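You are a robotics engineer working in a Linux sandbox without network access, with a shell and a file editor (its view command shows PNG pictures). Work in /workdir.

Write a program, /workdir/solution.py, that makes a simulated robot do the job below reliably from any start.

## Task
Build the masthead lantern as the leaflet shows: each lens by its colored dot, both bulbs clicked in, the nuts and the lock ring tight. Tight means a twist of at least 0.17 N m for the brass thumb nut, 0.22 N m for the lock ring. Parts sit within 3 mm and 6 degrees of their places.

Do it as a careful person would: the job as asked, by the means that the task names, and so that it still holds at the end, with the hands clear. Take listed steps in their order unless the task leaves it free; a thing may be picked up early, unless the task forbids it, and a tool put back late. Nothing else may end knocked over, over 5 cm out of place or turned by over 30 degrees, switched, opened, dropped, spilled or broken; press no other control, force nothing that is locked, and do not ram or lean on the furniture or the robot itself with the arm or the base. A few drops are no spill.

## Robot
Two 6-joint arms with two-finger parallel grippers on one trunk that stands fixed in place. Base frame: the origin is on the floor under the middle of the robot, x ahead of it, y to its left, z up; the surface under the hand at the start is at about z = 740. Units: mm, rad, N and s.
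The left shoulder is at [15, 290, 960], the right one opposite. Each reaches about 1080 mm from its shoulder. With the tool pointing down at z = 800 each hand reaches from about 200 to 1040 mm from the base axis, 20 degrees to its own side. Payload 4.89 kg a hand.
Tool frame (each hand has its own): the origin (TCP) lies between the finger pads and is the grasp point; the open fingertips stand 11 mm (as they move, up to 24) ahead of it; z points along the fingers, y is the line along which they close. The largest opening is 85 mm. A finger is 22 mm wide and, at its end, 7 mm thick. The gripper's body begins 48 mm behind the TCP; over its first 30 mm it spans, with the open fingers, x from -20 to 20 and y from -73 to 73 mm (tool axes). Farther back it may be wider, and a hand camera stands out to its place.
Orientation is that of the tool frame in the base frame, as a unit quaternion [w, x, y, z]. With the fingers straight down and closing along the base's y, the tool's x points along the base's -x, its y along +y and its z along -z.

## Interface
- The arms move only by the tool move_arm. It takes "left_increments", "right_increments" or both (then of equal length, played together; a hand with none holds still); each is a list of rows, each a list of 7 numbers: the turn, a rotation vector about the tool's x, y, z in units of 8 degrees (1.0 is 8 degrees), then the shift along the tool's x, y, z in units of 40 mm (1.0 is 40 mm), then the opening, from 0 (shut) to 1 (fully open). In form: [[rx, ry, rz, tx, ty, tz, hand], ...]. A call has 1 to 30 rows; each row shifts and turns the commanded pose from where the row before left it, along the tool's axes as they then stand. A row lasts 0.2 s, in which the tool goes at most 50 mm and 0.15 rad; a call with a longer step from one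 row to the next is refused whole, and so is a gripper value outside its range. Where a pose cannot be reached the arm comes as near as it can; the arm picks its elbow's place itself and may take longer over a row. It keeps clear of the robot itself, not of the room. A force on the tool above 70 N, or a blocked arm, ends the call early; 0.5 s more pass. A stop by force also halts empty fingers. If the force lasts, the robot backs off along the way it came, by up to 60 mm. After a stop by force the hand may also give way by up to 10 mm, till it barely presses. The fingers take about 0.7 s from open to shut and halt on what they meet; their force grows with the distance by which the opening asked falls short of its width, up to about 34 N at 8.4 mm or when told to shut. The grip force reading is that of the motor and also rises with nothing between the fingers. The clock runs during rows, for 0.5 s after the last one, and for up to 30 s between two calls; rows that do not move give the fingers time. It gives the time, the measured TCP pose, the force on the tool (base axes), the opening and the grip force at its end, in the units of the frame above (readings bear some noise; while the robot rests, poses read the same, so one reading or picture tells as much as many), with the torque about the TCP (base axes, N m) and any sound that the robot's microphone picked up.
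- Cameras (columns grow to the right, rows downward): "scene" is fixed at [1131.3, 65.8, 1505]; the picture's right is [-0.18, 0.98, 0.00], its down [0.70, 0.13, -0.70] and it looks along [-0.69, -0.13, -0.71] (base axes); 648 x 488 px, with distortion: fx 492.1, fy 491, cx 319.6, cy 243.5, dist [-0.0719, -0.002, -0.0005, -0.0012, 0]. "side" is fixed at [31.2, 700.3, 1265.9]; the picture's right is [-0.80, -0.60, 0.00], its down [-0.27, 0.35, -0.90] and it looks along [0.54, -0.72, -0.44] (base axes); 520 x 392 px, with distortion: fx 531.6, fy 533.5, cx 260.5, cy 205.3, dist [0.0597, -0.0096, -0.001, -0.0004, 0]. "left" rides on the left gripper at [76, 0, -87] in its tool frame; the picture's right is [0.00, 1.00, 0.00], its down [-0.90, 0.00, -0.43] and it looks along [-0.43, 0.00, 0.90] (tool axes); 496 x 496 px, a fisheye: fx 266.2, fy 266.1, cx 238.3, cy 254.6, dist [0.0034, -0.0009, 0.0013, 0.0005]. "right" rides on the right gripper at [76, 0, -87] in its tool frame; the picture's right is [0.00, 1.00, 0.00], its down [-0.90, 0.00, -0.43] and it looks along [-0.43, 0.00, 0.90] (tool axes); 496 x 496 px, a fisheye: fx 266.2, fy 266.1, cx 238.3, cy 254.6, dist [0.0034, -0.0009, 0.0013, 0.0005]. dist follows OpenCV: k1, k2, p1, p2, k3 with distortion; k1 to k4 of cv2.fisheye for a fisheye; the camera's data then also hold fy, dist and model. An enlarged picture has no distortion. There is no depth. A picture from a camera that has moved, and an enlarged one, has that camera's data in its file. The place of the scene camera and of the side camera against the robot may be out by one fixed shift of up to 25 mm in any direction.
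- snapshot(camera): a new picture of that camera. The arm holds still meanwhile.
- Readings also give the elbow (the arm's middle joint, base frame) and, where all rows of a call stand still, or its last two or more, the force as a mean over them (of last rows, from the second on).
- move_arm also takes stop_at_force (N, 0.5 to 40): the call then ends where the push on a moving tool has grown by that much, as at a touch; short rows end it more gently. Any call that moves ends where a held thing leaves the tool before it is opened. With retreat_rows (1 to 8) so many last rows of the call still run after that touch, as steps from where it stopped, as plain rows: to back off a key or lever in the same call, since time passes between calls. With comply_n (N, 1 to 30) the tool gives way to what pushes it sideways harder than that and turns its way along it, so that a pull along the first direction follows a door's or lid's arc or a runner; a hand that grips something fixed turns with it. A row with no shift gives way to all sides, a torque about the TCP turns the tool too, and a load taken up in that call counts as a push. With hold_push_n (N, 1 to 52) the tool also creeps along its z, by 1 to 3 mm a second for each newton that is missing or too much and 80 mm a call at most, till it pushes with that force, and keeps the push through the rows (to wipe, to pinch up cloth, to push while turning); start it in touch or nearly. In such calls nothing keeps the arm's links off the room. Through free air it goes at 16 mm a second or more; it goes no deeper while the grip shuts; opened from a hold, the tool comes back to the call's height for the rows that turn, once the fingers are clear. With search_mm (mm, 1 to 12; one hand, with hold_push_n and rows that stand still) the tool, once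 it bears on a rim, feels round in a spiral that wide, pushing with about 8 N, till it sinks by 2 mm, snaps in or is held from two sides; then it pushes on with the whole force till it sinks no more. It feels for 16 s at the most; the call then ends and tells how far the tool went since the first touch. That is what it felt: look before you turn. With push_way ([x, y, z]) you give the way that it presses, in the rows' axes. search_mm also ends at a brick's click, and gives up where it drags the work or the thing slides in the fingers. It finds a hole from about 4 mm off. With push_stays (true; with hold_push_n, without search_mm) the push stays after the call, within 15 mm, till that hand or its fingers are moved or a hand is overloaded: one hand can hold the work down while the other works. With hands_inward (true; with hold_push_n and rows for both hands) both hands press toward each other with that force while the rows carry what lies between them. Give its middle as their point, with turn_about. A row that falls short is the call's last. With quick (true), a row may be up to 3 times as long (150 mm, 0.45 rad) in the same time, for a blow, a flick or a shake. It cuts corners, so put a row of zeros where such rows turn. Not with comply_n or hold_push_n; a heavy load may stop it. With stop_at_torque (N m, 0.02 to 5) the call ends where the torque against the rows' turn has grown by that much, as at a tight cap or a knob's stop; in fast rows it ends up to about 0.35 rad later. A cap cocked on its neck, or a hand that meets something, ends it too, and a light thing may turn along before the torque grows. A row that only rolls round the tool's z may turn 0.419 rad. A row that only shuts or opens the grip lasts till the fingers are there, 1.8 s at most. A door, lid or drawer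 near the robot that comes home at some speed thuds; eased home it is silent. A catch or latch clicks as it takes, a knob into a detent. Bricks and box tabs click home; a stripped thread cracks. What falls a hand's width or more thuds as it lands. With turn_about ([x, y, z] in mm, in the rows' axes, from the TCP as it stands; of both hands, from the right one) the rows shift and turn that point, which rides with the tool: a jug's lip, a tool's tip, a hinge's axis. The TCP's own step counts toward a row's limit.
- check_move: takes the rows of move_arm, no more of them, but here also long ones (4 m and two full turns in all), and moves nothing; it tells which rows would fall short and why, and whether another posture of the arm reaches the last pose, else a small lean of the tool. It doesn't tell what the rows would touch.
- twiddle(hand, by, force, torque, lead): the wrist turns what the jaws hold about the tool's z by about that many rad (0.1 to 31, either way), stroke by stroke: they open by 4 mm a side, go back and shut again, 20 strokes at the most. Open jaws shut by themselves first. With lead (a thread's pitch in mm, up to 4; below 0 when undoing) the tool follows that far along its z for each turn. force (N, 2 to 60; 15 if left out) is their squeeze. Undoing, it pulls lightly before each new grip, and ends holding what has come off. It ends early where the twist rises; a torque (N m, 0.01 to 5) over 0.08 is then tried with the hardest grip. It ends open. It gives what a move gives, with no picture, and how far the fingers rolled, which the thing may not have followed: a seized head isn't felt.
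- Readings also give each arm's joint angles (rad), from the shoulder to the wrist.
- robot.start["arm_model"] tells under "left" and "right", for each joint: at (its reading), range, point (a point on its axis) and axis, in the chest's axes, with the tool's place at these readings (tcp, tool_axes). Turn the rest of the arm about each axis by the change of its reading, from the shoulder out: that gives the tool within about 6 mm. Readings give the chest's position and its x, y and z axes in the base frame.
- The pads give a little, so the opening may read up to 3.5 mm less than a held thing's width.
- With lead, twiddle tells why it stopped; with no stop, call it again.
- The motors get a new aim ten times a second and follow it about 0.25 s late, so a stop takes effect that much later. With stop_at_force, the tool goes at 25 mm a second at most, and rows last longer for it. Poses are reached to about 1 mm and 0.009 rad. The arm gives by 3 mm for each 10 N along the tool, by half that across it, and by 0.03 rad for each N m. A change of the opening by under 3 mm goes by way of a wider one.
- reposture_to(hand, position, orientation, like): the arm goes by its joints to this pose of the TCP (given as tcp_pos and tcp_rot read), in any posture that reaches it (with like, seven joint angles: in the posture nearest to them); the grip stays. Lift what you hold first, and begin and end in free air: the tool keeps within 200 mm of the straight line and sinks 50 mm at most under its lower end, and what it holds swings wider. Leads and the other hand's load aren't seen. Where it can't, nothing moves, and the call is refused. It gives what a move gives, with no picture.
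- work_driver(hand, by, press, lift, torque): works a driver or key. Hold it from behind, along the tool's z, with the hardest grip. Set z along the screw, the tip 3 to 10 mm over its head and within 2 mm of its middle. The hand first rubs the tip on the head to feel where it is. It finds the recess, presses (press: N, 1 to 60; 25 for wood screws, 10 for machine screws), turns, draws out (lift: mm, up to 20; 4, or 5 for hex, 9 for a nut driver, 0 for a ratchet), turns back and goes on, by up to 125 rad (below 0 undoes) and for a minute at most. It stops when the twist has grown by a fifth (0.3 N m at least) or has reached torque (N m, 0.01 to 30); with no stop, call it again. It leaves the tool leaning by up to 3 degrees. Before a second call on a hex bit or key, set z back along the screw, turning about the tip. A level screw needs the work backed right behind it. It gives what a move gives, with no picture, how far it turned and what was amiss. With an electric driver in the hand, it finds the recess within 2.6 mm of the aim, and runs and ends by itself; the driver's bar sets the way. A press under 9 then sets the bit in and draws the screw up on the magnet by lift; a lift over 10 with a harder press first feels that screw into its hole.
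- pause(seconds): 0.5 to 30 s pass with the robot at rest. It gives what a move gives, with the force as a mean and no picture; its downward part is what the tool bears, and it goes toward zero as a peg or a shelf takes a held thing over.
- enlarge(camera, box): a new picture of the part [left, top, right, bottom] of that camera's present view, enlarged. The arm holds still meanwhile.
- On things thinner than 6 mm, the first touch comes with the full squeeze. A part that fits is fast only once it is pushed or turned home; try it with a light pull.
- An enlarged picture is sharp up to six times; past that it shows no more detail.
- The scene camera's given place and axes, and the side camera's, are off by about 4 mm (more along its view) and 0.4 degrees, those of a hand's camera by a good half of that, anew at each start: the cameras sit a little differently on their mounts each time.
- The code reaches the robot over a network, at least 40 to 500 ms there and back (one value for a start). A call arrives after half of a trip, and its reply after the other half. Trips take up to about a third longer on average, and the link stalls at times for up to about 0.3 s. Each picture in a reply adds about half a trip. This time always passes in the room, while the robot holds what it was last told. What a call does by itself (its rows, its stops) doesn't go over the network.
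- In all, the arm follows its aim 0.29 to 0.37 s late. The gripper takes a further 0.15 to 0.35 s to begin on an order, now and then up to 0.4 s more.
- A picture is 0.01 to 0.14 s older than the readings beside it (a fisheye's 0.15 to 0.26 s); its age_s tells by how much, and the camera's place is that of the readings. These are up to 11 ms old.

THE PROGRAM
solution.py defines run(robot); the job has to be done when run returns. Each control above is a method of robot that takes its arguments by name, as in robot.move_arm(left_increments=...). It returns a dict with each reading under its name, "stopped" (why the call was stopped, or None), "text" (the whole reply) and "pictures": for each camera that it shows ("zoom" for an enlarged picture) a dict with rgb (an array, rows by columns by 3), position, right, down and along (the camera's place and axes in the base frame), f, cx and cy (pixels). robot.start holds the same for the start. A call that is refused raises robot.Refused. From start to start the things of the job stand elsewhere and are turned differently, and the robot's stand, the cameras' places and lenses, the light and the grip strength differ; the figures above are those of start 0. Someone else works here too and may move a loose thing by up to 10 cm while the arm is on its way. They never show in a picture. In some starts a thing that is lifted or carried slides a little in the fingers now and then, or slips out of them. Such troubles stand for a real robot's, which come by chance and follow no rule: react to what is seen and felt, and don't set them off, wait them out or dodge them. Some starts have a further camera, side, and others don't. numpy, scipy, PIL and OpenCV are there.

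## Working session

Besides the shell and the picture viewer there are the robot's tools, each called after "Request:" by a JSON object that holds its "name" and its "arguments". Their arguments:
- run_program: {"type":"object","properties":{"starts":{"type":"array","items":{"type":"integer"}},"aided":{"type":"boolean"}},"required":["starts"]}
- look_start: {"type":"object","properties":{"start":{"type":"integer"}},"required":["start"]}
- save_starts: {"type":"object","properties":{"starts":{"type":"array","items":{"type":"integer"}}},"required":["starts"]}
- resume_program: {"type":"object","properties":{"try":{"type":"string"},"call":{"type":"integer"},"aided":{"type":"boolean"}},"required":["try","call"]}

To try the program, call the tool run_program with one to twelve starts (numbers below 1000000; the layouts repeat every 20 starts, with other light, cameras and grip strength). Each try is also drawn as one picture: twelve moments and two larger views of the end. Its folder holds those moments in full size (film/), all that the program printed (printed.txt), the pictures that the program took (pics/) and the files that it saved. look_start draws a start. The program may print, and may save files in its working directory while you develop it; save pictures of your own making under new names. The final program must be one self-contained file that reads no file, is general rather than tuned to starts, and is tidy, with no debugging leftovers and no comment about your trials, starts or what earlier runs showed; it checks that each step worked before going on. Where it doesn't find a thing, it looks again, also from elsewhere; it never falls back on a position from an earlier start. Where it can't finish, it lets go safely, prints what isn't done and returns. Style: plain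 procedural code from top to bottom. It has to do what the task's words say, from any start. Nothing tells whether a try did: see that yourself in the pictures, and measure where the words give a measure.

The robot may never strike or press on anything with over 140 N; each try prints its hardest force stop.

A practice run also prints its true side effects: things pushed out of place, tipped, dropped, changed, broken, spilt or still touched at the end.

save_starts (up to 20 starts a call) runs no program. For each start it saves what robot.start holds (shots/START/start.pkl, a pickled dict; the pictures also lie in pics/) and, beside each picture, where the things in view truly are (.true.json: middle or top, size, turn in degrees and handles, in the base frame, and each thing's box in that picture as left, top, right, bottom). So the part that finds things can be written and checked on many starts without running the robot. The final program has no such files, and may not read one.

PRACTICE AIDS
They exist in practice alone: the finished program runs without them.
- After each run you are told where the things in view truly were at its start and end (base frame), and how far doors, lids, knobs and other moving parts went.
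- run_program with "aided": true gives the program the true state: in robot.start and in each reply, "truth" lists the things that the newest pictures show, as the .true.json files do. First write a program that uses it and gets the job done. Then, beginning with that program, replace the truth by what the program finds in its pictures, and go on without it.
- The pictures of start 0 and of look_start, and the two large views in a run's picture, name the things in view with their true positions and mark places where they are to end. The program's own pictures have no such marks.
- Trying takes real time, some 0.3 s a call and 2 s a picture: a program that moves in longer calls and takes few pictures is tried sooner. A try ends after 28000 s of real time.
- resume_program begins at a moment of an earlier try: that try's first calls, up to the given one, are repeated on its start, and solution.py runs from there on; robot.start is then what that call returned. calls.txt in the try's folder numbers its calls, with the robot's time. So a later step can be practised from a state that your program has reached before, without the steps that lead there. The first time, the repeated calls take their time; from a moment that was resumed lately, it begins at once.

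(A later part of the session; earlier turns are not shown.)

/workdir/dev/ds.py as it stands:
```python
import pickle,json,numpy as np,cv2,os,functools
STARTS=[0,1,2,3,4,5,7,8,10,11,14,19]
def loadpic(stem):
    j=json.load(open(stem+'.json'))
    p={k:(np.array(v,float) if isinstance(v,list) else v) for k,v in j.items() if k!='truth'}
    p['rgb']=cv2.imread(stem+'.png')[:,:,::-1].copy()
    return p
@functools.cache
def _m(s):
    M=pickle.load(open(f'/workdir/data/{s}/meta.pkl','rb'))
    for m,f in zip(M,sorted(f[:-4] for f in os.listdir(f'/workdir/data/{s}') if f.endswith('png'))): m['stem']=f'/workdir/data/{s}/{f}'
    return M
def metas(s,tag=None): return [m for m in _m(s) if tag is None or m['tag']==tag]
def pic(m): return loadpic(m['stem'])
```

```bash
cd /workdir; cat dev/src/e_task.py
```

```text
# ---------------------------------------------------------------- the lantern and its parts

# Held from above, a part is `width` wide and has the fingertips `tip` over its foot. Its foot
# meets the lantern at the height `entry`, and `force` (N) pushes it down to `seat`.
Part = namedtuple("Part", "width tip entry seat force")
PARTS = {"wide bulb": Part(18.5, 18, 33.5, 21, 8),
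         "screen": Part(2.8, 26, 77.5, 14, 5),
         **{lens: Part(6, 26, 62, 14, 5) for lens in DOT_ANGLES},
         "deck": Part(48, 9, 77.5, 62.3, 6),
         "nut": Part(23.3, 3, 77.5, 74, 4),
         "slim bulb": Part(15.8, 21, 107.3, 92.5, 12),
         "seal": Part(47.2, 1.5, 107.3, 91.7, 7),
         "dome": Part(41.2, 18, 107.3, 99.8, 6),
         "lock ring": Part(57, 5, 139, 90.8, 5)}

# A threaded part's pitch, the height of its foot when tight, and the twist (N m) that it is given.
Thread = namedtuple("Thread", "pitch tight torque")
THREADS = {"nut": Thread(1, 67.5, 0.25), "lock ring": Thread(2, 84.5, 0.4)}
FREE_TWIST = 0.25  # N m: with more, the lantern turns along on the table unless it is pressed down

# The leaflet's steps: each part and its place on the base.
AT_STUDS = [turn(z=angle) @ shift(STUD_CIRCLE) @ turn(z=pi) for angle in STUD_ANGLES]
STEPS = [("wide bulb", shift()),
         *[("screen", place) for place in AT_STUDS],
         *[(lens, turn(z=angle) @ shift(54)) for lens, angle in DOT_ANGLES.items()],
         ("deck", shift()),
         *[("nut", place) for place in AT_STUDS],
         *[(name, shift()) for name in ("slim bulb", "seal", "dome", "lock ring")]]


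def is_wall(name):
    return name == "screen" or name in DOT_ANGLES


def seat_of(name, place):
    return job.lantern @ place @ shift(z=THREADS[name].tight if name in THREADS else PARTS[name].seat)


def built():
    return [("base", job.lantern)] + [(name, seat_of(name, place)) for name, place in STEPS[:job.done]]


def lantern_height():
    return max(heights_of(name, pose)[1] for name, pose in built()) - TABLE


def in_the_way(name):
    """What may hide the edges of a part of the lantern: the parts built in and those held."""
    parts = built() + [(hold.name, tool(hand) @ hold.pose) for hand, hold in job.holds.items()]
    return [(SHAPES[other], pose) for other, pose in parts if other != name]


def landmark():
    """The part by which the lantern is seen from above, and its pose."""
    return [part for part in built() if part[0] in MARKS][-1]


def track_lantern(views, guesses=None, extra=()):
    """Measures the lantern's place anew, by default near where it was; tells whether it was seen."""
    name, before = landmark()
    others = [*in_the_way(name), *extra]
    pose, shown = best_fit(name, guesses or near(name, before), views, [0, 0, 0.05, 3, 3, 0], 3, others, enough=0.65)
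    if shown > 0.35:
        job.lantern = pose @ inv(before) @ job.lantern
    return shown > 0.35


def find_lantern(hand, spot):
    """Looks for the lantern about a spot; tells whether it was found."""
    name, before = landmark()
    for radius, slack in ((190, 115), (110, 20)):
        view = look_down(hand, spot, radius, CLEAR + 80)
        pose = match_outline(name, view, [shift()], spot[:2], slack, before[2, 3])[1]
        spot = pose[:2, 3]
    return track_lantern([view], [turned_by_marks(name, pose, view), pose @ turn(z=yaw_of(before))])


def calibrate(hand):
    """Measures how the camera sits on the hand, by looking at the base from several sides."""
    use(hand)
    views = []
    for yaw, lean, aside, height in ((-120, 0, 0, 220), (0, 0, -100, 230), (0, -25, 0, 230), (0, 0, 0, 310),
                                     (0, 25, 0, 280), (0, 0, 100, 230), (120, 0, 0, 220)):
        middle = apply(job.lantern, [0, 0, 25])
        pose = shift(*middle) @ turn(z=radians(yaw)) @ DOWN @ turn(y=radians(lean))
        move(hand, [lifted(hand, pose @ shift(0.27 * height - 76, aside, 87 - height))] * 2)
        views.append(look(hand, middle, 88))
    result = fit_mount(views, job.lantern)
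    if result:
        job.mount[hand], job.lantern = result
    return bool(result)


def get_bearings():
    """Surveys the table, finds the base and calibrates both cameras on it."""
    job.views = survey(*SURVEYS[0])
    for _, pose in sightings("base", job.views)[:2]:
        hand = choose_hand(pose[:2, 3])
        if find_lantern(hand, pose[:2, 3]) and calibrate(hand) and calibrate(OTHER[hand]):
            return True
    raise Setback("the base was not found")


# ---------------------------------------------------------------- finding a loose part

# Where the camera goes (ahead, aside) and the radius that it takes in: a quick and a close survey.
SURVEYS = [((390, 680), (140, 420), 210), ((320, 540, 760), (100, 310, 520), 150)]
Sighting = namedtuple("Sighting", "score pose spot")


def choose_hand(*spots):
    """The hand that best reaches all the spots; if neither does, the one that best reaches the first."""
    strains = {hand: max(strain(hand, spot) for spot in spots) for hand in SIDE}
    if min(strains.values()) > 1 and len(spots) > 1:
        return choose_hand(spots[0])
    return min(SIDE, key=lambda hand: max(strains[hand], 0.7) + 0.02 * (hand not in job.at_work))


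def loose_sightings(name, views, least):
    """Sightings away from the lantern, best first; a spot counts less if a close look showed nothing."""
    found = []
    for score, pose in sightings(name, views):
        spot = middle_of(name, pose)[:2]
        score *= 0.7 ** sum(norm(spot - other) < 12 for other in job.wrong_spots)
        if score > least and norm(spot - job.lantern[:2, 3]) > 72:
            found.append(Sighting(score, pose, spot))
    return best_first(found)


def likely_spots(name):
    """Where to look for the part: where it was seen so far, then where fresh surveys show it."""
    if job.last_spot is not None:
        yield job.last_spot
    for plan in [None, *SURVEYS]:
        if plan:
            job.views, job.leads = survey(*plan), {}
        if name not in job.leads:
            job.leads[name] = [sighting.spot for sighting in loose_sightings(name, job.views, 0.12)[:5]]
        while job.leads[name]:
            yield job.leads[name].pop(0)


def find(name, target):
    """Gives the hand to fetch the part with, the part's pose and a view of it from straight above."""
    for spot in likely_spots(name):
        for _ in range(3):
            hand = choose_hand(spot, target)
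            view = look_down(hand, spot, radius_of(name) + 40)
            found = loose_sightings(name, [view], 0.2)
            if found and norm(found[0].spot - spot) < 25:
                _, pose, job.last_spot = found[0]
                return hand, turned_by_marks(name, pose, view) if name in MARKS else pose, view
            found = found or loose_sightings(name, [look(hand, view["aim"], radius_of(name) + 110)], 0.2)
            if not found:
                break
            spot = found[0].spot
    job.wrong_spots.clear()
    raise Setback(f"no {name} was found")


def measure(name, pose, above, close):
    """The part's exact pose, on the table or on another thing, from the view from above and a close one."""
    spot, guesses, lean = middle_of(name, pose), near(name, pose), 0.2 * is_lying(pose)
    pose, shown = best_fit(name, guesses, [above, close], [0, 0, 0.1, 3, 3, 0], 3)
    ray = above["eye"][:3, 3] - spot
    guesses = [shift(*ray * rise / ray[2]) @ guess for guess in guesses for rise in (6, 14)]
    raised, _ = best_fit(name, guesses, [above, close], [lean, lean, 0.1, 3, 3, 4], 4, enough=0.8)
    raised, better = fit(name, raised, [above, close], [lean, lean, 0.1, 3, 3, 4], 2)
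    if better > shown + 0.07:
        pose = shift(z=max(0, TABLE - heights_of(name, raised)[0])) @ raised
    pose, shown = fit(name, pose, [close], [0, 0, 0.03, 1, 1, 0], 1.5)
    if shown < 0.48:
        job.wrong_spots.append(spot[:2])
        raise Setback(f"the {name} is not where it was seen")
    return pose


def free_spot(hand):
    """A roomy spot of bare table that both hands reach."""
    def roomiest(view):
        half = int(view["radius"])
        bare = np.uint8(from_above(view, colours(view)["bare"], view["aim"], half) > 0.5)
        room = cv2.distanceTransform(np.pad(bare, 1), cv2.DIST_L2, 5)[1:-1, 1:-1]
        spots = np.mgrid[-half:half + 1, -half:half + 1] + view["aim"][:2, None, None]
        merit = np.minimum(room, 100) - 100 * ramp(np.maximum(strain("left", spots), strain("right", spots)), 0.7, 1.1)
        return merit.max(), *spots.reshape(2, -1)[:, merit.argmax()]

    _, *spot = max(roomiest(view) for view in job.views)
    _, *spot = roomiest(look_down(hand, spot, 200, 1050))
    return np.array(spot)


# ---------------------------------------------------------------- gripping

# A grip is the tool's pose in the part's frame and the part's width there. For a lying part,
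# `taking` is the pose with which the other hand takes it over from the part's top.
Grip = namedtuple("Grip", "pose width cost taking", defaults=(0.0, None))
Hold = namedtuple("Hold", "name pose width rest")  # pose: in the tool's frame; rest: where to put it down
PLAY = 11  # by how much the fingers open beyond a part's width


def from_top(name, place, tip, lean=0.0):
    return place @ shift(z=tip) @ DOWN @ turn(y=lean) @ shift(z=-tip_ahead(PARTS[name].width))


def standing_grips(name, leans):
    if name == "screen":
        places = [(shift(21), 0), (shift(30), 0.1), (shift(21) @ turn(z=pi), 0.15)]
    elif name in DOT_ANGLES:
        places = [(along_lens(along) @ turn(z=side), abs(along) / 4)
                  for along in (0, 0.35, -0.35) for side in (pi / 2, -pi / 2)]
    else:
        places = [(turn(z=yaw), 0) for yaw in radians(np.arange(0, 360, 15))]
    part = PARTS[name]
    return [Grip(from_top(name, place, part.tip + 11 * abs(lean), lean), part.width, cost + abs(lean))
            for place, cost in places for lean in leans]


def lying_grips(name, pose):
    """Grips from above, square to the part's axis, that leave its top free for the other hand."""
    down = -pose[2, :3] * [1, 1, 0] / norm(pose[2, :2])
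    if name == "screen":
        ways = [((3, 0, 24), (-1, 0, 0), 47.5, 0, from_top(name, shift(29), 33, 0.4)),
                ((18, 0, 16), (0, 0, -1), 48.5, 0.1, from_top(name, shift(21), 33))]
    elif name in DOT_ANGLES:
        ways = [((-4, 20 * side, 23.8), (0, side, 0), 47.5, 0,
                 from_top(name, along_lens(-0.25 * side) @ turn(z=-side * pi / 2), 32, 0.4))
                for side in (1, -1)]
    else:
        height, width, tip = {"wide bulb": (0.5, 14.5, 20), "slim bulb": (3, 10.5, 22), "nut": (-4.5, 23.3, 9.5),
                              "dome": (9, 47.5, 23), "lock ring": (-1, 57, 13)}[name]
        ways = [((0, 0, height), (0, 0, -1), width, 0, from_top(name, turn(z=np.arctan2(-down[1], -down[0])), tip))]
    grips = []
    for point, camera_side, width, cost, taking in ways:
        depth = min(8, apply(pose, point)[2] - heights_of(name, pose)[0] - 0.7)
        grip = shift(*point) @ aligning([down, camera_side], [[0, 0, 1], [1, 0, 0]])
        grips.append(Grip(grip @ shift(z=depth - tip_ahead(width)), width, cost, taking))
    return grips


def meeting_pose(giver, giving, taking):
    """The part's pose for the hand-over: beside the lantern, each hand leaning in from its own side."""
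    a, b = giving[:3, 2], taking[:3, 2]
    spot = shift(480, job.lantern[1, 3] - np.copysign(200, job.lantern[1, 3]), CLEAR - 20)
    return spot @ aligning([[0, 0, -1], [0, SIDE[giver], 0]], [a + b, b - a])


def choose_grip(hand, name, pose, view, seat, may_lean):
    """The grip with the most room for the hand and the arm at ease, and the part's pose that goes with it."""
    half, centre, ground = 100, middle_of(name, pose)[:2], heights_of(name, pose)[0]
    own = cv2.dilate(silhouette(SHAPES[name], pose, view["eye"][:3, 3], centre, half, ground), np.ones((6, 6)))
    clutter = np.float32(from_above(view, 1 - colours(view)["bare"], centre, half, ground) * (1 - own))
    lantern = np.vstack([apply(at, CORNERS[other]) - [0, 0, drop] for other, at in built() for drop in (0, 25)])

    def cluttered(at, xs, ys):
        x, y = np.meshgrid(np.linspace(*xs, 12), np.r_[np.linspace(*ys, 12), -np.linspace(*ys, 12)])
        spots = apply(at, np.stack([x, y, np.full(x.shape, 22)], -1))[..., :2] - centre + half
        return sample(clutter, spots[..., ::-1]).mean()

    def cost(option):
        grip, at = option[0], option[1] @ option[0].pose
        edge, wrists = grip.width / 2, [wrist_angle(hand, at)]
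        if grip.taking is not None:
            meeting = meeting_pose(hand, grip.pose, grip.taking)
            wrists += [1.2 * yaw_of(meeting @ grip.pose), 1.2 * yaw_of(meeting @ grip.taking)]
        elif is_wall(name) or name == "deck":
            wrists.append(wrist_angle(hand, seat @ grip.pose))
        unease = (0.01 * norm(wrists) + 5 * ramp(max(np.abs(wrists)), 2.8, 3.1)
                  + 0.015 * norm(rotvec(inv(at) @ tool(hand))) + 3 * ramp(strain(hand, apply(at, WRIST)), 1, 1.2))
        gap = outside(hand_shape(grip.width + PLAY), apply(inv(at), lantern)).min()
        crowding = (2 * cluttered(at, (-12, 12), (edge, edge + 15)) + 0.5 * cluttered(at, (-18, 18), (edge, edge + 24))
                    + 0.1 * cluttered(at, (-20, 20), (edge + 24, 75)) + 0.1 * ramp((at @ NOMINAL_MOUNT)[0, 3], 650, 850)
                    + 2 * ramp(gap, 3, -15) + 0.1 * ramp(gap, 20, 3))
        failures = sum(apart(at, other) < 6 and abs(at[:3, 1] @ other[:3, 1]) > 0.9 for other in job.tried_grips)
        return grip.cost + unease + crowding + 0.3 * failures

    if is_lying(pose):
        poses = [pose, pose @ upside_down(name)] if is_wall(name) else [pose]
        return min(((grip, pose) for pose in poses for grip in lying_grips(name, pose)), key=cost)
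    return min(((grip, pose) for grip in standing_grips(name, (0, 0.3, -0.3) if may_lean else (0,))), key=cost)


def poise(hand, name, pose, grip):
    """Readies the fingers for the grip; gives the tool's pose from which to go in."""
    job.opening[hand] = grip.width + PLAY
    goal = pose @ grip.pose
    return goal @ shift(z=goal[2, 3] - max(heights_of(name, pose)[1], TABLE + 28) - 60)


def close_on(hand, name, pose, grip, rest):
    """Goes down the tool's axis to the grip and shuts the fingers."""
    try:
        approach(hand, pose @ grip.pose, (0, 0, 20), 0.6)
        set_opening(hand, 0)
        if abs(opening(hand) - grip.width) > 1.6:
            raise Setback(f"the fingers did not close on the {name}")
    except Setback:
        set_opening(hand, grip.width + PLAY)
        move(hand, [tool(hand) @ shift(z=-40)], 8)
        raise
    in_hand = inv(tool(hand)) @ pose
    x, _, z = apply(in_hand @ grip.pose, [0, 0, 20])
    job.holds[hand] = Hold(name, shift(x, 0, z - 20) @ inv(grip.pose), grip.width, rest)


def check_hold(hand, guesses, doubt):
    """Looks at how the part sits in the fingers; the guesses are changes to what is known of that."""
    hold, at = job.holds[hand], tool(hand)
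    view = look(hand, middle_of(hold.name, at @ hold.pose), radius_of(hold.name) + 12)
    guesses = [at @ guess @ hold.pose for guess in guesses]
    pose, shown = best_fit(hold.name, guesses, [view], doubt, 2, (), at @ shift(z=12))
    if shown < 0.3:
        raise Setback(f"the {hold.name} sits askew in the fingers")
    return inv(at) @ pose


def release(hand):
    set_opening(hand, job.holds.pop(hand).width + PLAY)
    move(hand, [tool(hand) @ shift(z=-35)], 7)


def put_down(hand):
    hold = job.holds[hand]
    goal = hold.rest @ inv(hold.pose)
    travel(hand, shift(z=50) @ goal)
    if not move(hand, [shift(z=10) @ goal], 5, stop_at_force=TOUCH):
        press(hand, 2, tool(hand)[2, 3] - goal[2, 3])
    release(hand)
    job.last_spot = middle_of(hold.name, hold.rest)[:2]


def hand_over(giver, taking, rest):
    """The other hand takes the part by its top and stands it on the table."""
    taker, hold = OTHER[giver], job.holds[giver]
    grip = Grip(taking, PARTS[hold.name].width)
    travel(giver, meeting_pose(giver, inv(hold.pose), taking) @ inv(hold.pose))
    pose = tool(giver) @ hold.pose
    job.at_work.add(taker)
    job.opening[taker] = grip.width + PLAY
    move(taker, [pose @ taking @ shift(z=-160), *[pose @ taking @ shift(z=-50)] * 2], 30)
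    views = [look(hand, middle_of(hold.name, pose), radius_of(hold.name) + 15) for hand in SIDE]
    hands = [(hand_shape(opening(hand)), tool(hand)) for hand in SIDE]
    pose, _ = fit(hold.name, pose, views, [0.01, 0.15, 0.01, 3, 0.5, 3], 5, hands, tool(giver) @ shift(z=18))
    try:
        close_on(taker, hold.name, pose, grip, rest)
        release(giver)
    finally:
        empty = giver if taker in job.holds else taker
        move(empty, [tool(empty) @ shift(z=-120)])
        park(empty)
    put_down(taker)


def pick_up(hand, name, pose, above, seat, may_lean):
    """Hovers over the part, measures it, grips it and lifts it a little; gives the grip."""
    grip, pose = choose_grip(hand, name, pose, above, seat, may_lean)
    travel(hand, poise(hand, name, pose, grip))
    pose = measure(name, pose, above, look(hand, middle_of(name, pose), radius_of(name) + 20))
    grip, pose = choose_grip(hand, name, pose, above, seat, may_lean)
    move(hand, [poise(hand, name, pose, grip)] * 3, 10)
    job.tried_grips.append(pose @ grip.pose)
    close_on(hand, name, pose, grip, pose)
    job.tried_grips.clear()
    if not is_lying(pose):
        in_hand = check_hold(hand, [shift(x) for x in (0, -4, 4)], [0, 0, 0, 2, 0.2, 0])
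        if apart(in_hand, job.holds[hand].pose) > 1.5:
            release(hand)
            raise Setback(f"the {name} moved as the fingers closed")
    move(hand, [shift(z=15) @ tool(hand)], 5)
    return grip


def fetch(name, seat):
    """Gets the part, upright, into a hand that reaches its seat; gives that hand.

    A part that lies, or that stands at the edge of the reach, is first stood on a free spot.
    """
    for _ in range(4):
        hand, pose, above = find(name, seat[:2, 3])
        is_handy = not is_lying(pose) and max(strain(hand, at[:2, 3]) for at in (pose, seat)) <= 1
        spot = None if is_handy else shift(*free_spot(hand), TABLE)
        grip = pick_up(hand, name, pose, above, seat, not is_handy)
        if is_handy:
            return hand
        if grip.taking is None:
            job.holds[hand] = job.holds[hand]._replace(rest=spot @ turn(z=-yaw_of(grip.pose)))
            put_down(hand)
        else:
            hand_over(hand, grip.taking, spot @ turn(z=-yaw_of(grip.taking)))
    raise Setback(f"the {name} does not stay upright")


# ---------------------------------------------------------------- building


def aim_at_seat(hand, name, place):
    """The part's pose on its seat, a round one turned so that the wrist is at ease."""
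    seat = job.lantern @ place @ shift(z=PARTS[name].seat)
    if is_wall(name) or name == "deck":
        return seat
    return seat @ turn(z=-yaw_of(seat @ inv(job.holds[hand].pose)))


def line_up(hand, name, place):
    """Carries the part over its seat and looks at both; gives the tool's pose with the part seated."""
    over = lifted(hand, aim_at_seat(hand, name, place) @ inv(job.holds[hand].pose))
    travel(hand, over @ shift(-90, 0, -40) if name == "deck" else over)
    view = look(hand, apply(landmark()[1], [0, 0, 20]), 90)
    if not track_lantern([view]):
        put_down(hand)
        find_lantern(hand, job.lantern[:2, 3])
        raise Setback("the lantern is not where it was")
    seat = aim_at_seat(hand, name, place)
    if name == "nut":
        stud, shown = fit("stud", job.lantern @ place, [view], [0, 0, 0, 0.7, 0.7, 0], 1.6, in_the_way("base"))
        if shown > 0.4:
            seat[:2, 3] = stud[:2, 3]
    in_hand = check_hold(hand, [shift(z=z) for z in (0, 3.5, 7)], [0, 0.03 * is_wall(name), 0, 0.2, 0.05, 2])
    job.holds[hand] = job.holds[hand]._replace(pose=in_hand)
    return seat @ inv(in_hand)


def insert(hand, name, place):
    """Pushes the held part down on its seat; if it stops short, draws it out and lines it up anew."""
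    part = PARTS[name]
    depth = part.entry + 5 - part.seat
    for attempt in range(3):
        goal = line_up(hand, name, place)
        move(hand, [lifted(hand, goal)], 15)
        job.clicked = False
        try:
            approach(hand, shift(z=depth) @ goal, job.holds[hand].pose[:3, 3])
        except Setback:
            pass
        else:
            for options in [{}] + [{"search_mm": 3}] * (attempt > 0):
                press(hand, part.force, tool(hand)[2, 3] - goal[2, 3], **options)
                if job.clicked if name.endswith("bulb") else -4 < tool(hand)[2, 3] - goal[2, 3] < 2.3:
                    return
        move(hand, [lifted(hand, tool(hand))], 5)
    raise Setback(f"the {name} does not go down on its seat")


def tighten(hand, name):
    """Spins the part down its thread; tells whether it took the full twist."""
    pitch, _, torque = THREADS[name]
    first_twist = torque if torque <= FREE_TWIST else 0.15
    for _ in range(8):
        stopped = ask("twiddle", hand=hand, by=31, lead=pitch, force=15, torque=first_twist)["stopped"]
        if stopped:
            break
    if "torque" not in (stopped or ""):
        return False
    if first_twist < torque:
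        set_opening(hand, 0)
        stopped = play(hand, [shift()] * 4 + [turn(z=0.02)] * 26, hold_push_n=10, stop_at_torque=torque)
    return "torque" in (stopped or "")


def look_at_seat(hand, name, place):
    """Looks at the lantern from two sides; gives the pose of the part just fitted."""
    for height in (CLEAR + 20, CLEAR + 60):
        middle, views = apply(landmark()[1], [0, 0, 30]), []
        yaw = wrap(2 * yaw_of(job.lantern @ place)) / 2 if name == "screen" else 0
        for aside in (-70, 70):
            travel(hand, shift(*middle[:2], height) @ turn(z=yaw) @ shift(20, aside) @ DOWN)
            views.append(look(hand, middle, 90))
        if not track_lantern(views, extra=[(SHAPES[name], seat_of(name, place))]):
            find_lantern(hand, job.lantern[:2, 3])
            continue
        guesses = [shift(z=rise) @ seat_of(name, place) for rise in (0, 4, 8)]
        pose, shown = best_fit(name, guesses, views, [0, 0, 0.01, 1, 1, 3], 2, in_the_way(name), enough=0.75)
        if shown > 0.45:
            return pose
    raise Setback(f"the {name} is not in its place")


def build_in(name, place):
    """Fetches and fits a part, and pushes it again while it sits high or loose; tells whether it is home."""
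    hand = fetch(name, seat_of(name, place))
    insert(hand, name, place)
    hold = job.holds[hand]
    grip = Grip(turn(z=yaw_of(inv(job.lantern @ place) @ tool(hand) @ hold.pose)) @ inv(hold.pose), hold.width)
    for tries_left in (3, 2, 1, 0):
        is_fast = name not in THREADS or tighten(hand, name)
        release(hand)
        pose = look_at_seat(hand, name, place)
        if is_fast and apart(pose, seat_of(name, place)) < 3:
            return True
        if tries_left:
            travel(hand, poise(hand, name, pose, grip))
            close_on(hand, name, pose, grip, pose)
            press(hand, PARTS[name].force, 8, search_mm=2)
    return False


def withdraw():
    for hand in SIDE:
        park(hand)


def persist(step, *arguments):
    """Does a step, and after a setback frees the hands and begins it again; tells whether it worked."""
    job.last_spot, job.wrong_spots, job.tried_grips = None, [], []
    for _ in range(12):
        try:
            for hand in list(job.holds):
                put_down(hand)
            return step(*arguments)
        except (Setback, job.robot.Refused) as setback:
            print(f"Setback: {setback}.")
    return False


def run(robot):
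    vars(job).update(robot=robot, reply=robot.start, opening=dict.fromkeys(SIDE, 85), at_work=set(SIDE), holds={},
                     mount=dict.fromkeys(SIDE, NOMINAL_MOUNT), lantern=shift(z=TABLE), done=0, leads={}, clicked=False)
    if persist(get_bearings):
        while job.done < len(STEPS) and persist(build_in, *STEPS[job.done]):
            job.done += 1
    persist(withdraw)
    missing = [name for name, _ in STEPS[job.done:]]
    print(f"Not done: {', '.join(missing)}." if missing else "The lantern is built.")
```

```bash
cd /workdir; cat dev/hooks.py; cat dev/lab.py; cat dev/ed.py; cat dev/build.sh; cat sm lg sv py
```

```text
# ======== development hooks
import sys as _sys, pickle as _pickle, time as _time, traceback as _tb
np.set_printoptions(precision=1,suppress=True,linewidth=220)
_D=dict(n=0,views=[],fits=[],old=None,log=None)
_STD=('time_s','left_','right_','chest','left joints','right joints','truth','stopped','hardest','stops so')
_NAME={'lantern base':'base','light screen':'screen','lantern deck':'deck','seal ring':'seal','lens dome':'dome','brass thumb nut':'nut'}
def _w(*a):
    _print(*a,file=_D['log'],flush=True)
_print=print
def print(*a):
    _w('PRINT',*a)
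    if not str(a[0]).startswith('Setback'): _print(*a)
    elif job.reply['time_s']-_D['t0']>_D.get('cap',450): raise _Abort()
class _Abort(BaseException): pass
def _stack(k=4):
    n=[f.name for f in _tb.extract_stack()[:-2] if f.name[0] not in '<_' and f.name not in('play','ask','run','persist','build_in','look','fit','best_fit')]
    return '/'.join(n[-k:])
_ask=ask
def ask(control,**kw):
    r=_ask(control,**kw);_D['n']+=1
    if control not in('enlarge','pause'):
        h=kw.get('hand') or ('left' if 'left_increments' in kw else 'right');T=tool(h)
        extra=[l for l in r['text'].split('\n') if not l.startswith(_STD)]
        _w(_D['n'],'t%.0f'%r['time_s'],_stack(3),h[0],T[:3,3],'y%.1f'%np.degrees(yaw_of(T)),'F',r[h+'_ft_force'],'Mz',r[h+'_moment'][2],'w',r[h+'_width'],('STOP '+r['stopped']) if r['stopped'] else '',extra or '')
    tr=r.get('truth');old=_D['old']
    if tr and old and len(tr)==len(old):
        held=[h.name for h in job.holds.values()]
        for a,b in zip(old,tr):
            if (norm(np.subtract(a['centre'],b['centre']))>2.5 or abs(a['tilt']-b['tilt'])>3) and not (_NAME.get(a['name'],a['name']) in held and min(norm(tool(h)[:3,3]-b['centre']) for h in SIDE)<50):
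                _w('   MOVED',a['name'],a['centre'],a['yaw'],'->',b['centre'],b['yaw'],b['tilt'])
    if tr: _D['old']=tr
    return r
_look=look
def look(hand,aim,radius):
    v=_look(hand,aim,radius);v['k']=len(_D['views'])
    _D['views'].append({**{k:x for k,x in v.items() if k not in('rgb','smooth')},'hand':hand,'by':_stack(),'truth':job.reply.get('truth'),'done':job.done,'lantern':job.lantern,'n':_D['n'],'holds':{h:tuple(x) for h,x in job.holds.items()}})
    _w(_D['n'],'  VIEW',v['k'],_stack(3))
    return v
def _err(name,pose):
    tr=[t for t in job.reply.get('truth') or [] if _NAME.get(t['name'],t['name'])==name]
    if not tr: return ''
    m=middle_of(name,pose);t=min(tr,key=lambda t:norm(m-t['centre']))
    return f"err {m-t['centre']} tilt {np.degrees(tilt_of(pose)):.1f}/{t['tilt']}"
_fit=fit
def fit(name,guess,views,doubt,reach=3.0,others=(),about=None):
    pose,q=_fit(name,guess,views,doubt,reach,others,about);by=_stack(2)
    if 'sightings' not in by and 'fit_mount' not in by:
        _D['fits'].append(dict(name=name,guess=guess,views=[v['k'] for v in views],doubt=doubt,reach=reach,others=[([tuple(x) for x in s],p) for s,p in others],about=about,by=by,pose=pose,q=q))
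        _w('     FIT',by,name,'q%.2f'%q,pose[:3,3],'y%.1f'%np.degrees(yaw_of(pose)),'d',pose[:3,3]-guess[:3,3],_err(name,pose))
    return pose,q
_sightings=sightings
def sightings(name,views,*a,**k):
    K=_sightings(name,views,*a,**k)
    _w('     SIGHT',name,len(views),' | '.join(f"{q:.2f} {middle_of(name,T)[:2].round()} {_err(name,T)}" for q,T in K[:4]))
    return K
_insert=insert
def insert(hand,name,place):
    _insert(hand,name,place);_w('   DEPTH',name,'%.1f'%((tool(hand)@job.holds[hand].pose)[2,3]-TABLE-PARTS[name].seat),'grip',job.reply[hand+'_grip_force'])
_persist=persist
def persist(step,*a):
    _w('STEP',job.done,a[0] if a else '','t',job.reply['time_s'],'cpu %.0f'%_time.process_time())
    _D.setdefault('jobs',{})[_D['n']]=_pickle.dumps({k:v for k,v in vars(job).items() if k in('mount','lantern','done','opening','at_work')})
    _D['t0']=job.reply['time_s']
    return _persist(step,*a)
_run=run
def run(robot):
    _D['log']=open('log.txt','w')
    try: _run(robot)
    except _Abort: print('ABORTED at step',job.done)
    except BaseException: _w(_tb.format_exc());raise
    finally:
        _w('END t',job.reply['time_s'],'cpu %.0f'%_time.process_time())
        _pickle.dump({k:_D.get(k) for k in('views','fits','jobs')},open('meta.pkl','wb'))
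import sys,glob; sys.path.insert(0,'/workdir/dev')
from ds import *; from mont import mont
np.set_printoptions(precision=2,suppress=True,linewidth=200)
for _f in sorted(glob.glob('/workdir/dev/src/*.py')): exec(compile(open(_f).read(),_f,'exec'))
def given(p):
    E=np.eye(4);E[:3,:3]=Rotation.from_matrix(np.stack([p['right'],p['down'],p['along']],1)).as_matrix();E[:3,3]=p['position'];return E
CAL=pickle.load(open('/workdir/dev/cal.pkl','rb')) if os.path.exists('/workdir/dev/cal.pkl') else {}
def mkview(s,m,cal=True):
    p=pic(m);T=np.eye(4);T[:3,3],T[:3,:3]=m['tcp']
    v=dict(rgb=p['rgb'],f=p['f'],centre=np.array([p['cx'],p['cy']]),tool=T,opening=m['w'],hand=m['h'],eye=given(p),given=given(p))
    v['smooth']=cv2.GaussianBlur(v['rgb'].astype(np.float32),(0,0),0.8)
    if cal and (s,m['h']) in CAL: v['eye']=T@CAL[s,m['h']]
    if m['tag']=='survey': v['aim']=np.r_[T[0,3]-76,T[1,3],740];v['radius']=210
    return v
NAME={'lantern base':'base','light screen':'screen','lantern deck':'deck','seal ring':'seal','lens dome':'dome','brass thumb nut':'nut'}
def tpose(t):
    n=NAME.get(t['name'],t['name']);a=radians(t['yaw']);T=shift(*t['centre'][:2],t['foot_top_z'][0])
    if n in('base','deck'): return n,T@turn(z=a-pi/2)
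    if n=='screen': return n,T@turn(z=a+pi)@shift(-18)
    if n.endswith('lens'): return n,T@turn(z=a)@shift((31 if 'white' in n else 23)/2-2.9)
    return n,T
def overlay(v,items,others=(),scale=2,crop=True,size=None):
    im=cv2.resize(v['rgb'],None,fx=scale,fy=scale,interpolation=cv2.INTER_CUBIC);allu=[]
    for n,T in items:
        P,D=visible_edges(n,T,v,others)
        if not len(P): continue
        mt=match_edges(v,T,P,D,0.8);e=misfit(v,T,P,mt);q=mt[2]*np.exp(-(e/.7)**2)
        u=(project(v,apply(T,P))+.5)*scale-.5;allu.append(u)
        for (x,y),k in zip(u,q): cv2.circle(im,(int(x*16),int(y*16)),14,(0,255,255) if k>.5 else (255,0,255),-1,cv2.LINE_AA,4)
    if crop and allu:
        u=np.vstack(allu);c=(u.min(0)+u.max(0))/2;r=int((u.max(0)-u.min(0)).max()/2+25)
        im=cv2.getRectSubPix(im,(2*r,2*r),(float(c[0]),float(c[1])))
    return cv2.resize(im,(size,size),interpolation=cv2.INTER_AREA if size<len(im) else cv2.INTER_CUBIC) if size else im
@functools.cache
def R(run):
    d=glob.glob(f'/workdir/runs/{run}')[0];M=pickle.load(open(d+'/meta.pkl','rb'))
    fs=sorted(glob.glob(d+'/pics/*_zoom.png'),key=lambda f:int(os.path.basename(f).split('_')[0]))
    if len(fs)!=len(M['views']): print('picture count',len(fs),len(M['views']))
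    for v,f in zip(M['views'],fs): v['file']=f
    return M
def V(run,k):
    v=dict(R(run)['views'][k]);v['rgb']=cv2.imread(v['file'])[:,:,::-1].copy();v['smooth']=cv2.GaussianBlur(np.float32(v['rgb']),(0,0),0.8);return v
def truths(v,name): return [t for t in v['truth'] if NAME.get(t['name'],t['name'])==name]
def terr(v,name,T):
    t=min(truths(v,name),key=lambda t:norm(middle_of(name,T)-t['centre']))
    return np.r_[middle_of(name,T)-t['centre'],np.degrees(wrap(yaw_of(T)-yaw_of(tpose(t)[1])))*(is_wall(name) or name in MARKS)*(t['tilt']<20),np.degrees(tilt_of(T))-t['tilt']].round(1)
def oth(f): return [([Solid(*x) for x in s],p) for s,p in f['others']]
def sub(f,*pairs):
    import glob
    p=glob.glob(f'/workdir/dev/src/{f}*.py')[0] if len(f)==1 else f;s=open(p).read()
    for a,b in zip(pairs[::2],pairs[1::2]):
        assert s.count(a)==1,(s.count(a),a);s=s.replace(a,b)
    open(p,'w').write(s)
def fun(f,name,new):
    import glob,re
    p=glob.glob(f'/workdir/dev/src/{f}*.py')[0];s=open(p).read()
    m=re.search(r'^def '+name+r'\(.*?(?=^\S|\Z)',s,re.S|re.M);assert m,name
    i=m.start();j=re.search(r'\n(?=\S)|\Z',s[i:]).end()+i
    s=s[:i]+(new.strip('\n')+('\n\n\n' if j<len(s) or f!='e' else '\n') if new else '')+s[j:]
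    open(p,'w').write(s)
#!/bin/sh
# usage: build.sh [final | extra files...]
cd /workdir
if [ "$1" = final ]; then cat dev/src/*.py > solution.py; else cat dev/src/*.py "$@" dev/hooks.py > solution.py; fi
python3 -c "import solution" && rm -rf __pycache__ && wc -l solution.py
#!/bin/sh
# sm RUNPREFIX : summary of setbacks per start
for d in /workdir/runs/$1*; do echo "== $(basename $d) $(grep ^END $d/log.txt)"; awk '/^STEP/{s=$2} /^PRINT/{sub(/PRINT (Setback: )?/,"");print "  " s ": " $0}' $d/log.txt | cut -c1-130 | uniq -c | sed -E 's/^ +1 +/  /'; done
#!/bin/sh
# lg RUN STEP [exclude-regex] : compact log of one step
awk "/^STEP/{on=(\$2==$2)} on" /workdir/runs/$1*/log.txt | grep -vE "${3:-servo/move}" | sed -E 's/ +/ /g; s/\[ /[/g; s/ \]/]/g; s/ tilt 0.0\/0//g; s/\/move / /; s/ Mz [-0-9.]+//; s/stopped in row [0-9]+ \([a-z]+ hand\): //; s/out of reach, approached as far as the arm can//; s/the force on the tool changed.*/FORCE/; /press|STOP/!s/ F \[[^]]*\]//' | cut -c1-${W:-170}
#!/bin/sh
# sv RUN scale k... : show views (with the best fit drawn if k ends in f)
exec /workdir/py - "$@" <<'P'
from lab import *
run=sys.argv[1];ims=[]
for a in sys.argv[3:]:
    if 'start' in a: run=a;continue
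    k=int(a.rstrip('f'));v=V(run,k);im=v['rgb']
    if a.endswith('f'):
        F=[f for f in R(run)['fits'] if k in f['views']];f=max([f for f in F if f['name']==F[-1]['name']],key=lambda f:f['q'])
        im=overlay(v,[(f['name'],f['pose'])],oth(f),2,False,496)
    im=cv2.resize(im,(496,496));cv2.putText(im,a,(5,25),0,.8,(255,255,255),2);ims.append(im)
mont(ims,'/workdir/tmp/a.png',max(1,int(3.7/float(sys.argv[2]))),float(sys.argv[2]))
P
#!/bin/sh
rm -f /workdir/tmp/a.png
OMP_NUM_THREADS=1 OPENBLAS_NUM_THREADS=1 PYTHONPATH=$PYTHONPATH:/workdir/dev exec python3 "$@"
```

```bash
cd /workdir; ./sm 020; df -h . | tail -1; du -sh runs; ls runs | tr '\n' ' '
```

```text
== 020_start40 END t 1600.0 cpu 41
  15: The lantern is built.
== 020_start44 END t 1635.5 cpu 44
  15: The lantern is built.
== 020_start46 END t 1829.6 cpu 49
  8: the nut is not where it was seen.
  9: the nut slipped out of the fingers.
  10: the fingers did not close on the nut.
  15: The lantern is built.
== 020_start48 END t 1041.9 cpu 30
      9   6: the right hand did not get to its place.
  6: ABORTED at step 6
== 020_start49 END t 1517.7 cpu 45
  15: The lantern is built.
== 020_start52 END t 809.4 cpu 19
      3   2: the screen does not go down on its seat.
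  2: the screen slipped out of the fingers.
  2: the screen does not go down on its seat.
  2: ABORTED at step 2
== 020_start53 END t 1684.9 cpu 51
  2: the screen slipped out of the fingers.
  15: The lantern is built.
== 020_start55 END t 1531.8 cpu 47
  3: the screen moved as the fingers closed.
  15: The lantern is built.
== 020_start56 END t 1636.7 cpu 45
  0: the base was not found.
  15: The lantern is built.
== 020_start57 END t 1605.7 cpu 41
  15: The lantern is built.
== 020_start58 END t 1749.4 cpu 42
  15: The lantern is built.
== 020_start59 END t 1598.4 cpu 46
  7: the deck is not where it was seen.
  15: The lantern is built.
/dev/vda        252G  3.4G   78G   5% /
1.4G	runs
002_start0 003_start0 004_start0 005_start20 006_start20 006_start24 006_start39 007_start39 008_start20 009_start20 010_start20 011_start0 011_start1 011_start10 011_start11 011_start14 011_start19 011_start2 011_start3 011_start4 011_start5 011_start7 011_start8 012_start24 013_start24 014_start21 015_start21 016_start22 016_start23 016_start24 016_start26 016_start31 016_start39 017_start26 018_start26 019_start26 020_start40 020_start44 020_start46 020_start48 020_start49 020_start52 020_start53 020_start55 020_start56 020_start57 020_start58 020_start59 
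```

View /workdir/start0/pics/000_scene.png

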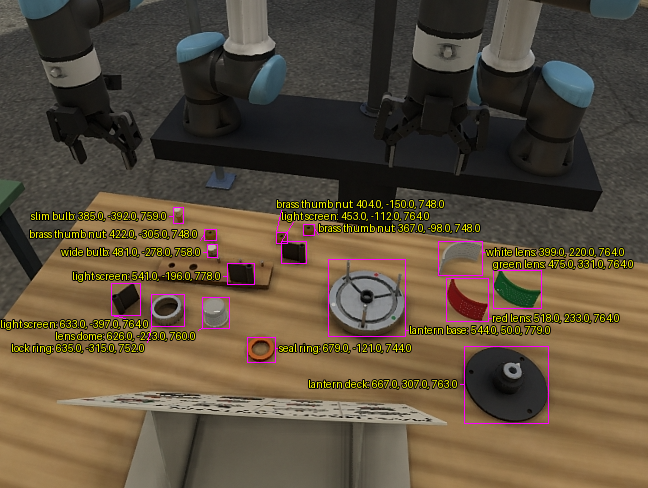

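```bash
cd /workdir; ./lg 020_start48 6 | head -40
```

```text
STEP 6 white lens t 573.4 cpu 18
 SIGHT white lens 8 0.71 [313. 301.] err [-1.1 -4.3 -0.2] | 0.19 [752. 18.] err [438. -286.9 -8.5] tilt 90.0/0 | 0.18 [842. 16.] err [527.7 -288.7 -8.5] tilt 90.0/0 | 0.1
284 t582 look_down/travel r [389.7 299.3 924.] y0.1 w 16.8 
286 VIEW 66 fetch/find/look_down
 SIGHT white lens 1 0.77 [313. 305.] err [-0.5 -0.1 -0.2]
287 t586 pick_up/travel r [330.2 314. 926.2] y8.9 w 16.8 ['right hand : row 4 (row 4: the arm would meet the other arm; short by 19.0 mm and 0.052 rad)']
289 VIEW 67 fetch/pick_up
 FIT pick_up/measure white lens q0.87 [310.6 317.5 740.] y102.3 d [-0.1 -0.1 0.] err [-0.6 -0.1 -0.2]
 FIT pick_up/measure white lens q0.88 [310.6 317.5 740.8] y102.3 d [-0.2 -0.1 -5.2] err [-0.7 -0.2 0.6]
 FIT pick_up/measure white lens q0.88 [310.6 317.5 740.8] y102.3 d [0. 0. -0.] err [-0.7 -0.2 0.6]
 FIT pick_up/measure white lens q0.91 [310.5 317.5 740.] y102.4 d [-0.1 -0.1 -0.] err [-0.7 -0.2 -0.2]
290 t589 fetch/pick_up r [330.4 314.1 925.2] y8.9 w 16.8 ['right hand : row 1 (row 1: the arm would meet the other arm; short by 8.0 mm and 0.0 rad)']
291 t590 close_on/approach r [330.4 314. 925.3] y8.9 w 16.8 ['right hand : row 1 (row 1: the arm would meet the other arm; short by 5.0 mm and 0.0 rad)']
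316 t626 pick_up/close_on/set_opening r [330.4 314. 925.2] y8.9 w 16.8 
317 t629 pick_up/close_on r [331.8 314. 964.8] y8.9 w 16.8 
PRINT Setback: the right hand did not get to its place.
318 t631 look_down/travel r [390.4 303.7 923.] y0.1 w 16.8 
320 VIEW 68 fetch/find/look_down
 SIGHT white lens 1 0.73 [313. 305.] err [-0.6 -0.2 -0.2]
321 t635 pick_up/travel r [329.3 318.3 926.4] y-7.5 w 16.8 ['right hand : row 4 (row 4: the arm would meet the other arm; short by 38.0 mm and 0.0 rad)']
323 VIEW 69 fetch/pick_up
 FIT pick_up/measure white lens q0.86 [310.6 317.6 740.] y102.3 d [-0. 0.1 -0.] err [-0.6 -0. -0.2]
 FIT pick_up/measure white lens q0.86 [310.6 317.6 739.6] y102.3 d [-0.1 0.1 -6.4] err [-0.6 -0. -0.6]
 FIT pick_up/measure white lens q0.86 [310.6 317.6 739.6] y102.3 d [-0. 0. -0.] err [-0.6 -0. -0.6]
 FIT pick_up/measure white lens q0.93 [310.7 317.8 740.] y102.1 d [0.1 0.1 -0.] err [-0.6 0.1 -0.2]
324 t638 fetch/pick_up r [329.3 318.4 926.2] y-7.3 w 16.8 ['right hand : row 1 (row 1: the arm would meet the other arm; short by 9.0 mm and 0.0 rad)']
325 t640 close_on/approach r [329.3 318.4 926.2] y-7.3 w 16.8 ['right hand : row 1 (row 1: the arm would meet the other arm; short by 5.0 mm and 0.0 rad)']
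350 t679 pick_up/close_on/set_opening r [333.3 317.4 901.8] y-7.3 w 16.8 
351 t682 pick_up/close_on r [333.3 317.1 942.2] y-7.3 w 16.8 
PRINT Setback: the right hand did not get to its place.
352 t684 look_down/travel r [391.2 304.4 923.2] y-0.1 w 16.8 
354 VIEW 70 fetch/find/look_down
 SIGHT white lens 1 0.74 [313. 305.] err [-0.9 0. -0.2]
355 t688 pick_up/travel r [322.7 311.7 927.6] y22.4 w 16.8 ['right hand : row 4 (row 4: the arm would meet the other arm; short by 5.0 mm and 0.035 rad)']
357 VIEW 71 fetch/pick_up
 FIT pick_up/measure white lens q0.82 [310. 317.4 740.] y102.6 d [-0.4 -0.3 0.] err [-1.2 -0.3 -0.2]
 FIT pick_up/measure white lens q0.82 [310. 317.4 740.] y102.6 d [4.8 1.1 0.] err [-1.2 -0.3 -0.2]
 FIT pick_up/measure white lens q0.82 [310. 317.4 740.] y102.6 d [-5.7 -1.2 0.] err [-1.2 -0.3 -0.2]
 FIT pick_up/measure white lens q0.60 [297.9 313.2 740.] y116.4 d [-2.3 -1.2 0.] err [-10.4 -3.5 -0.2]
 FIT pick_up/measure white lens q0.54 [328.4 318.4 740.] y83.1 d [7.3 -0.5 0.] err [12.8 0.5 -0.2]
```

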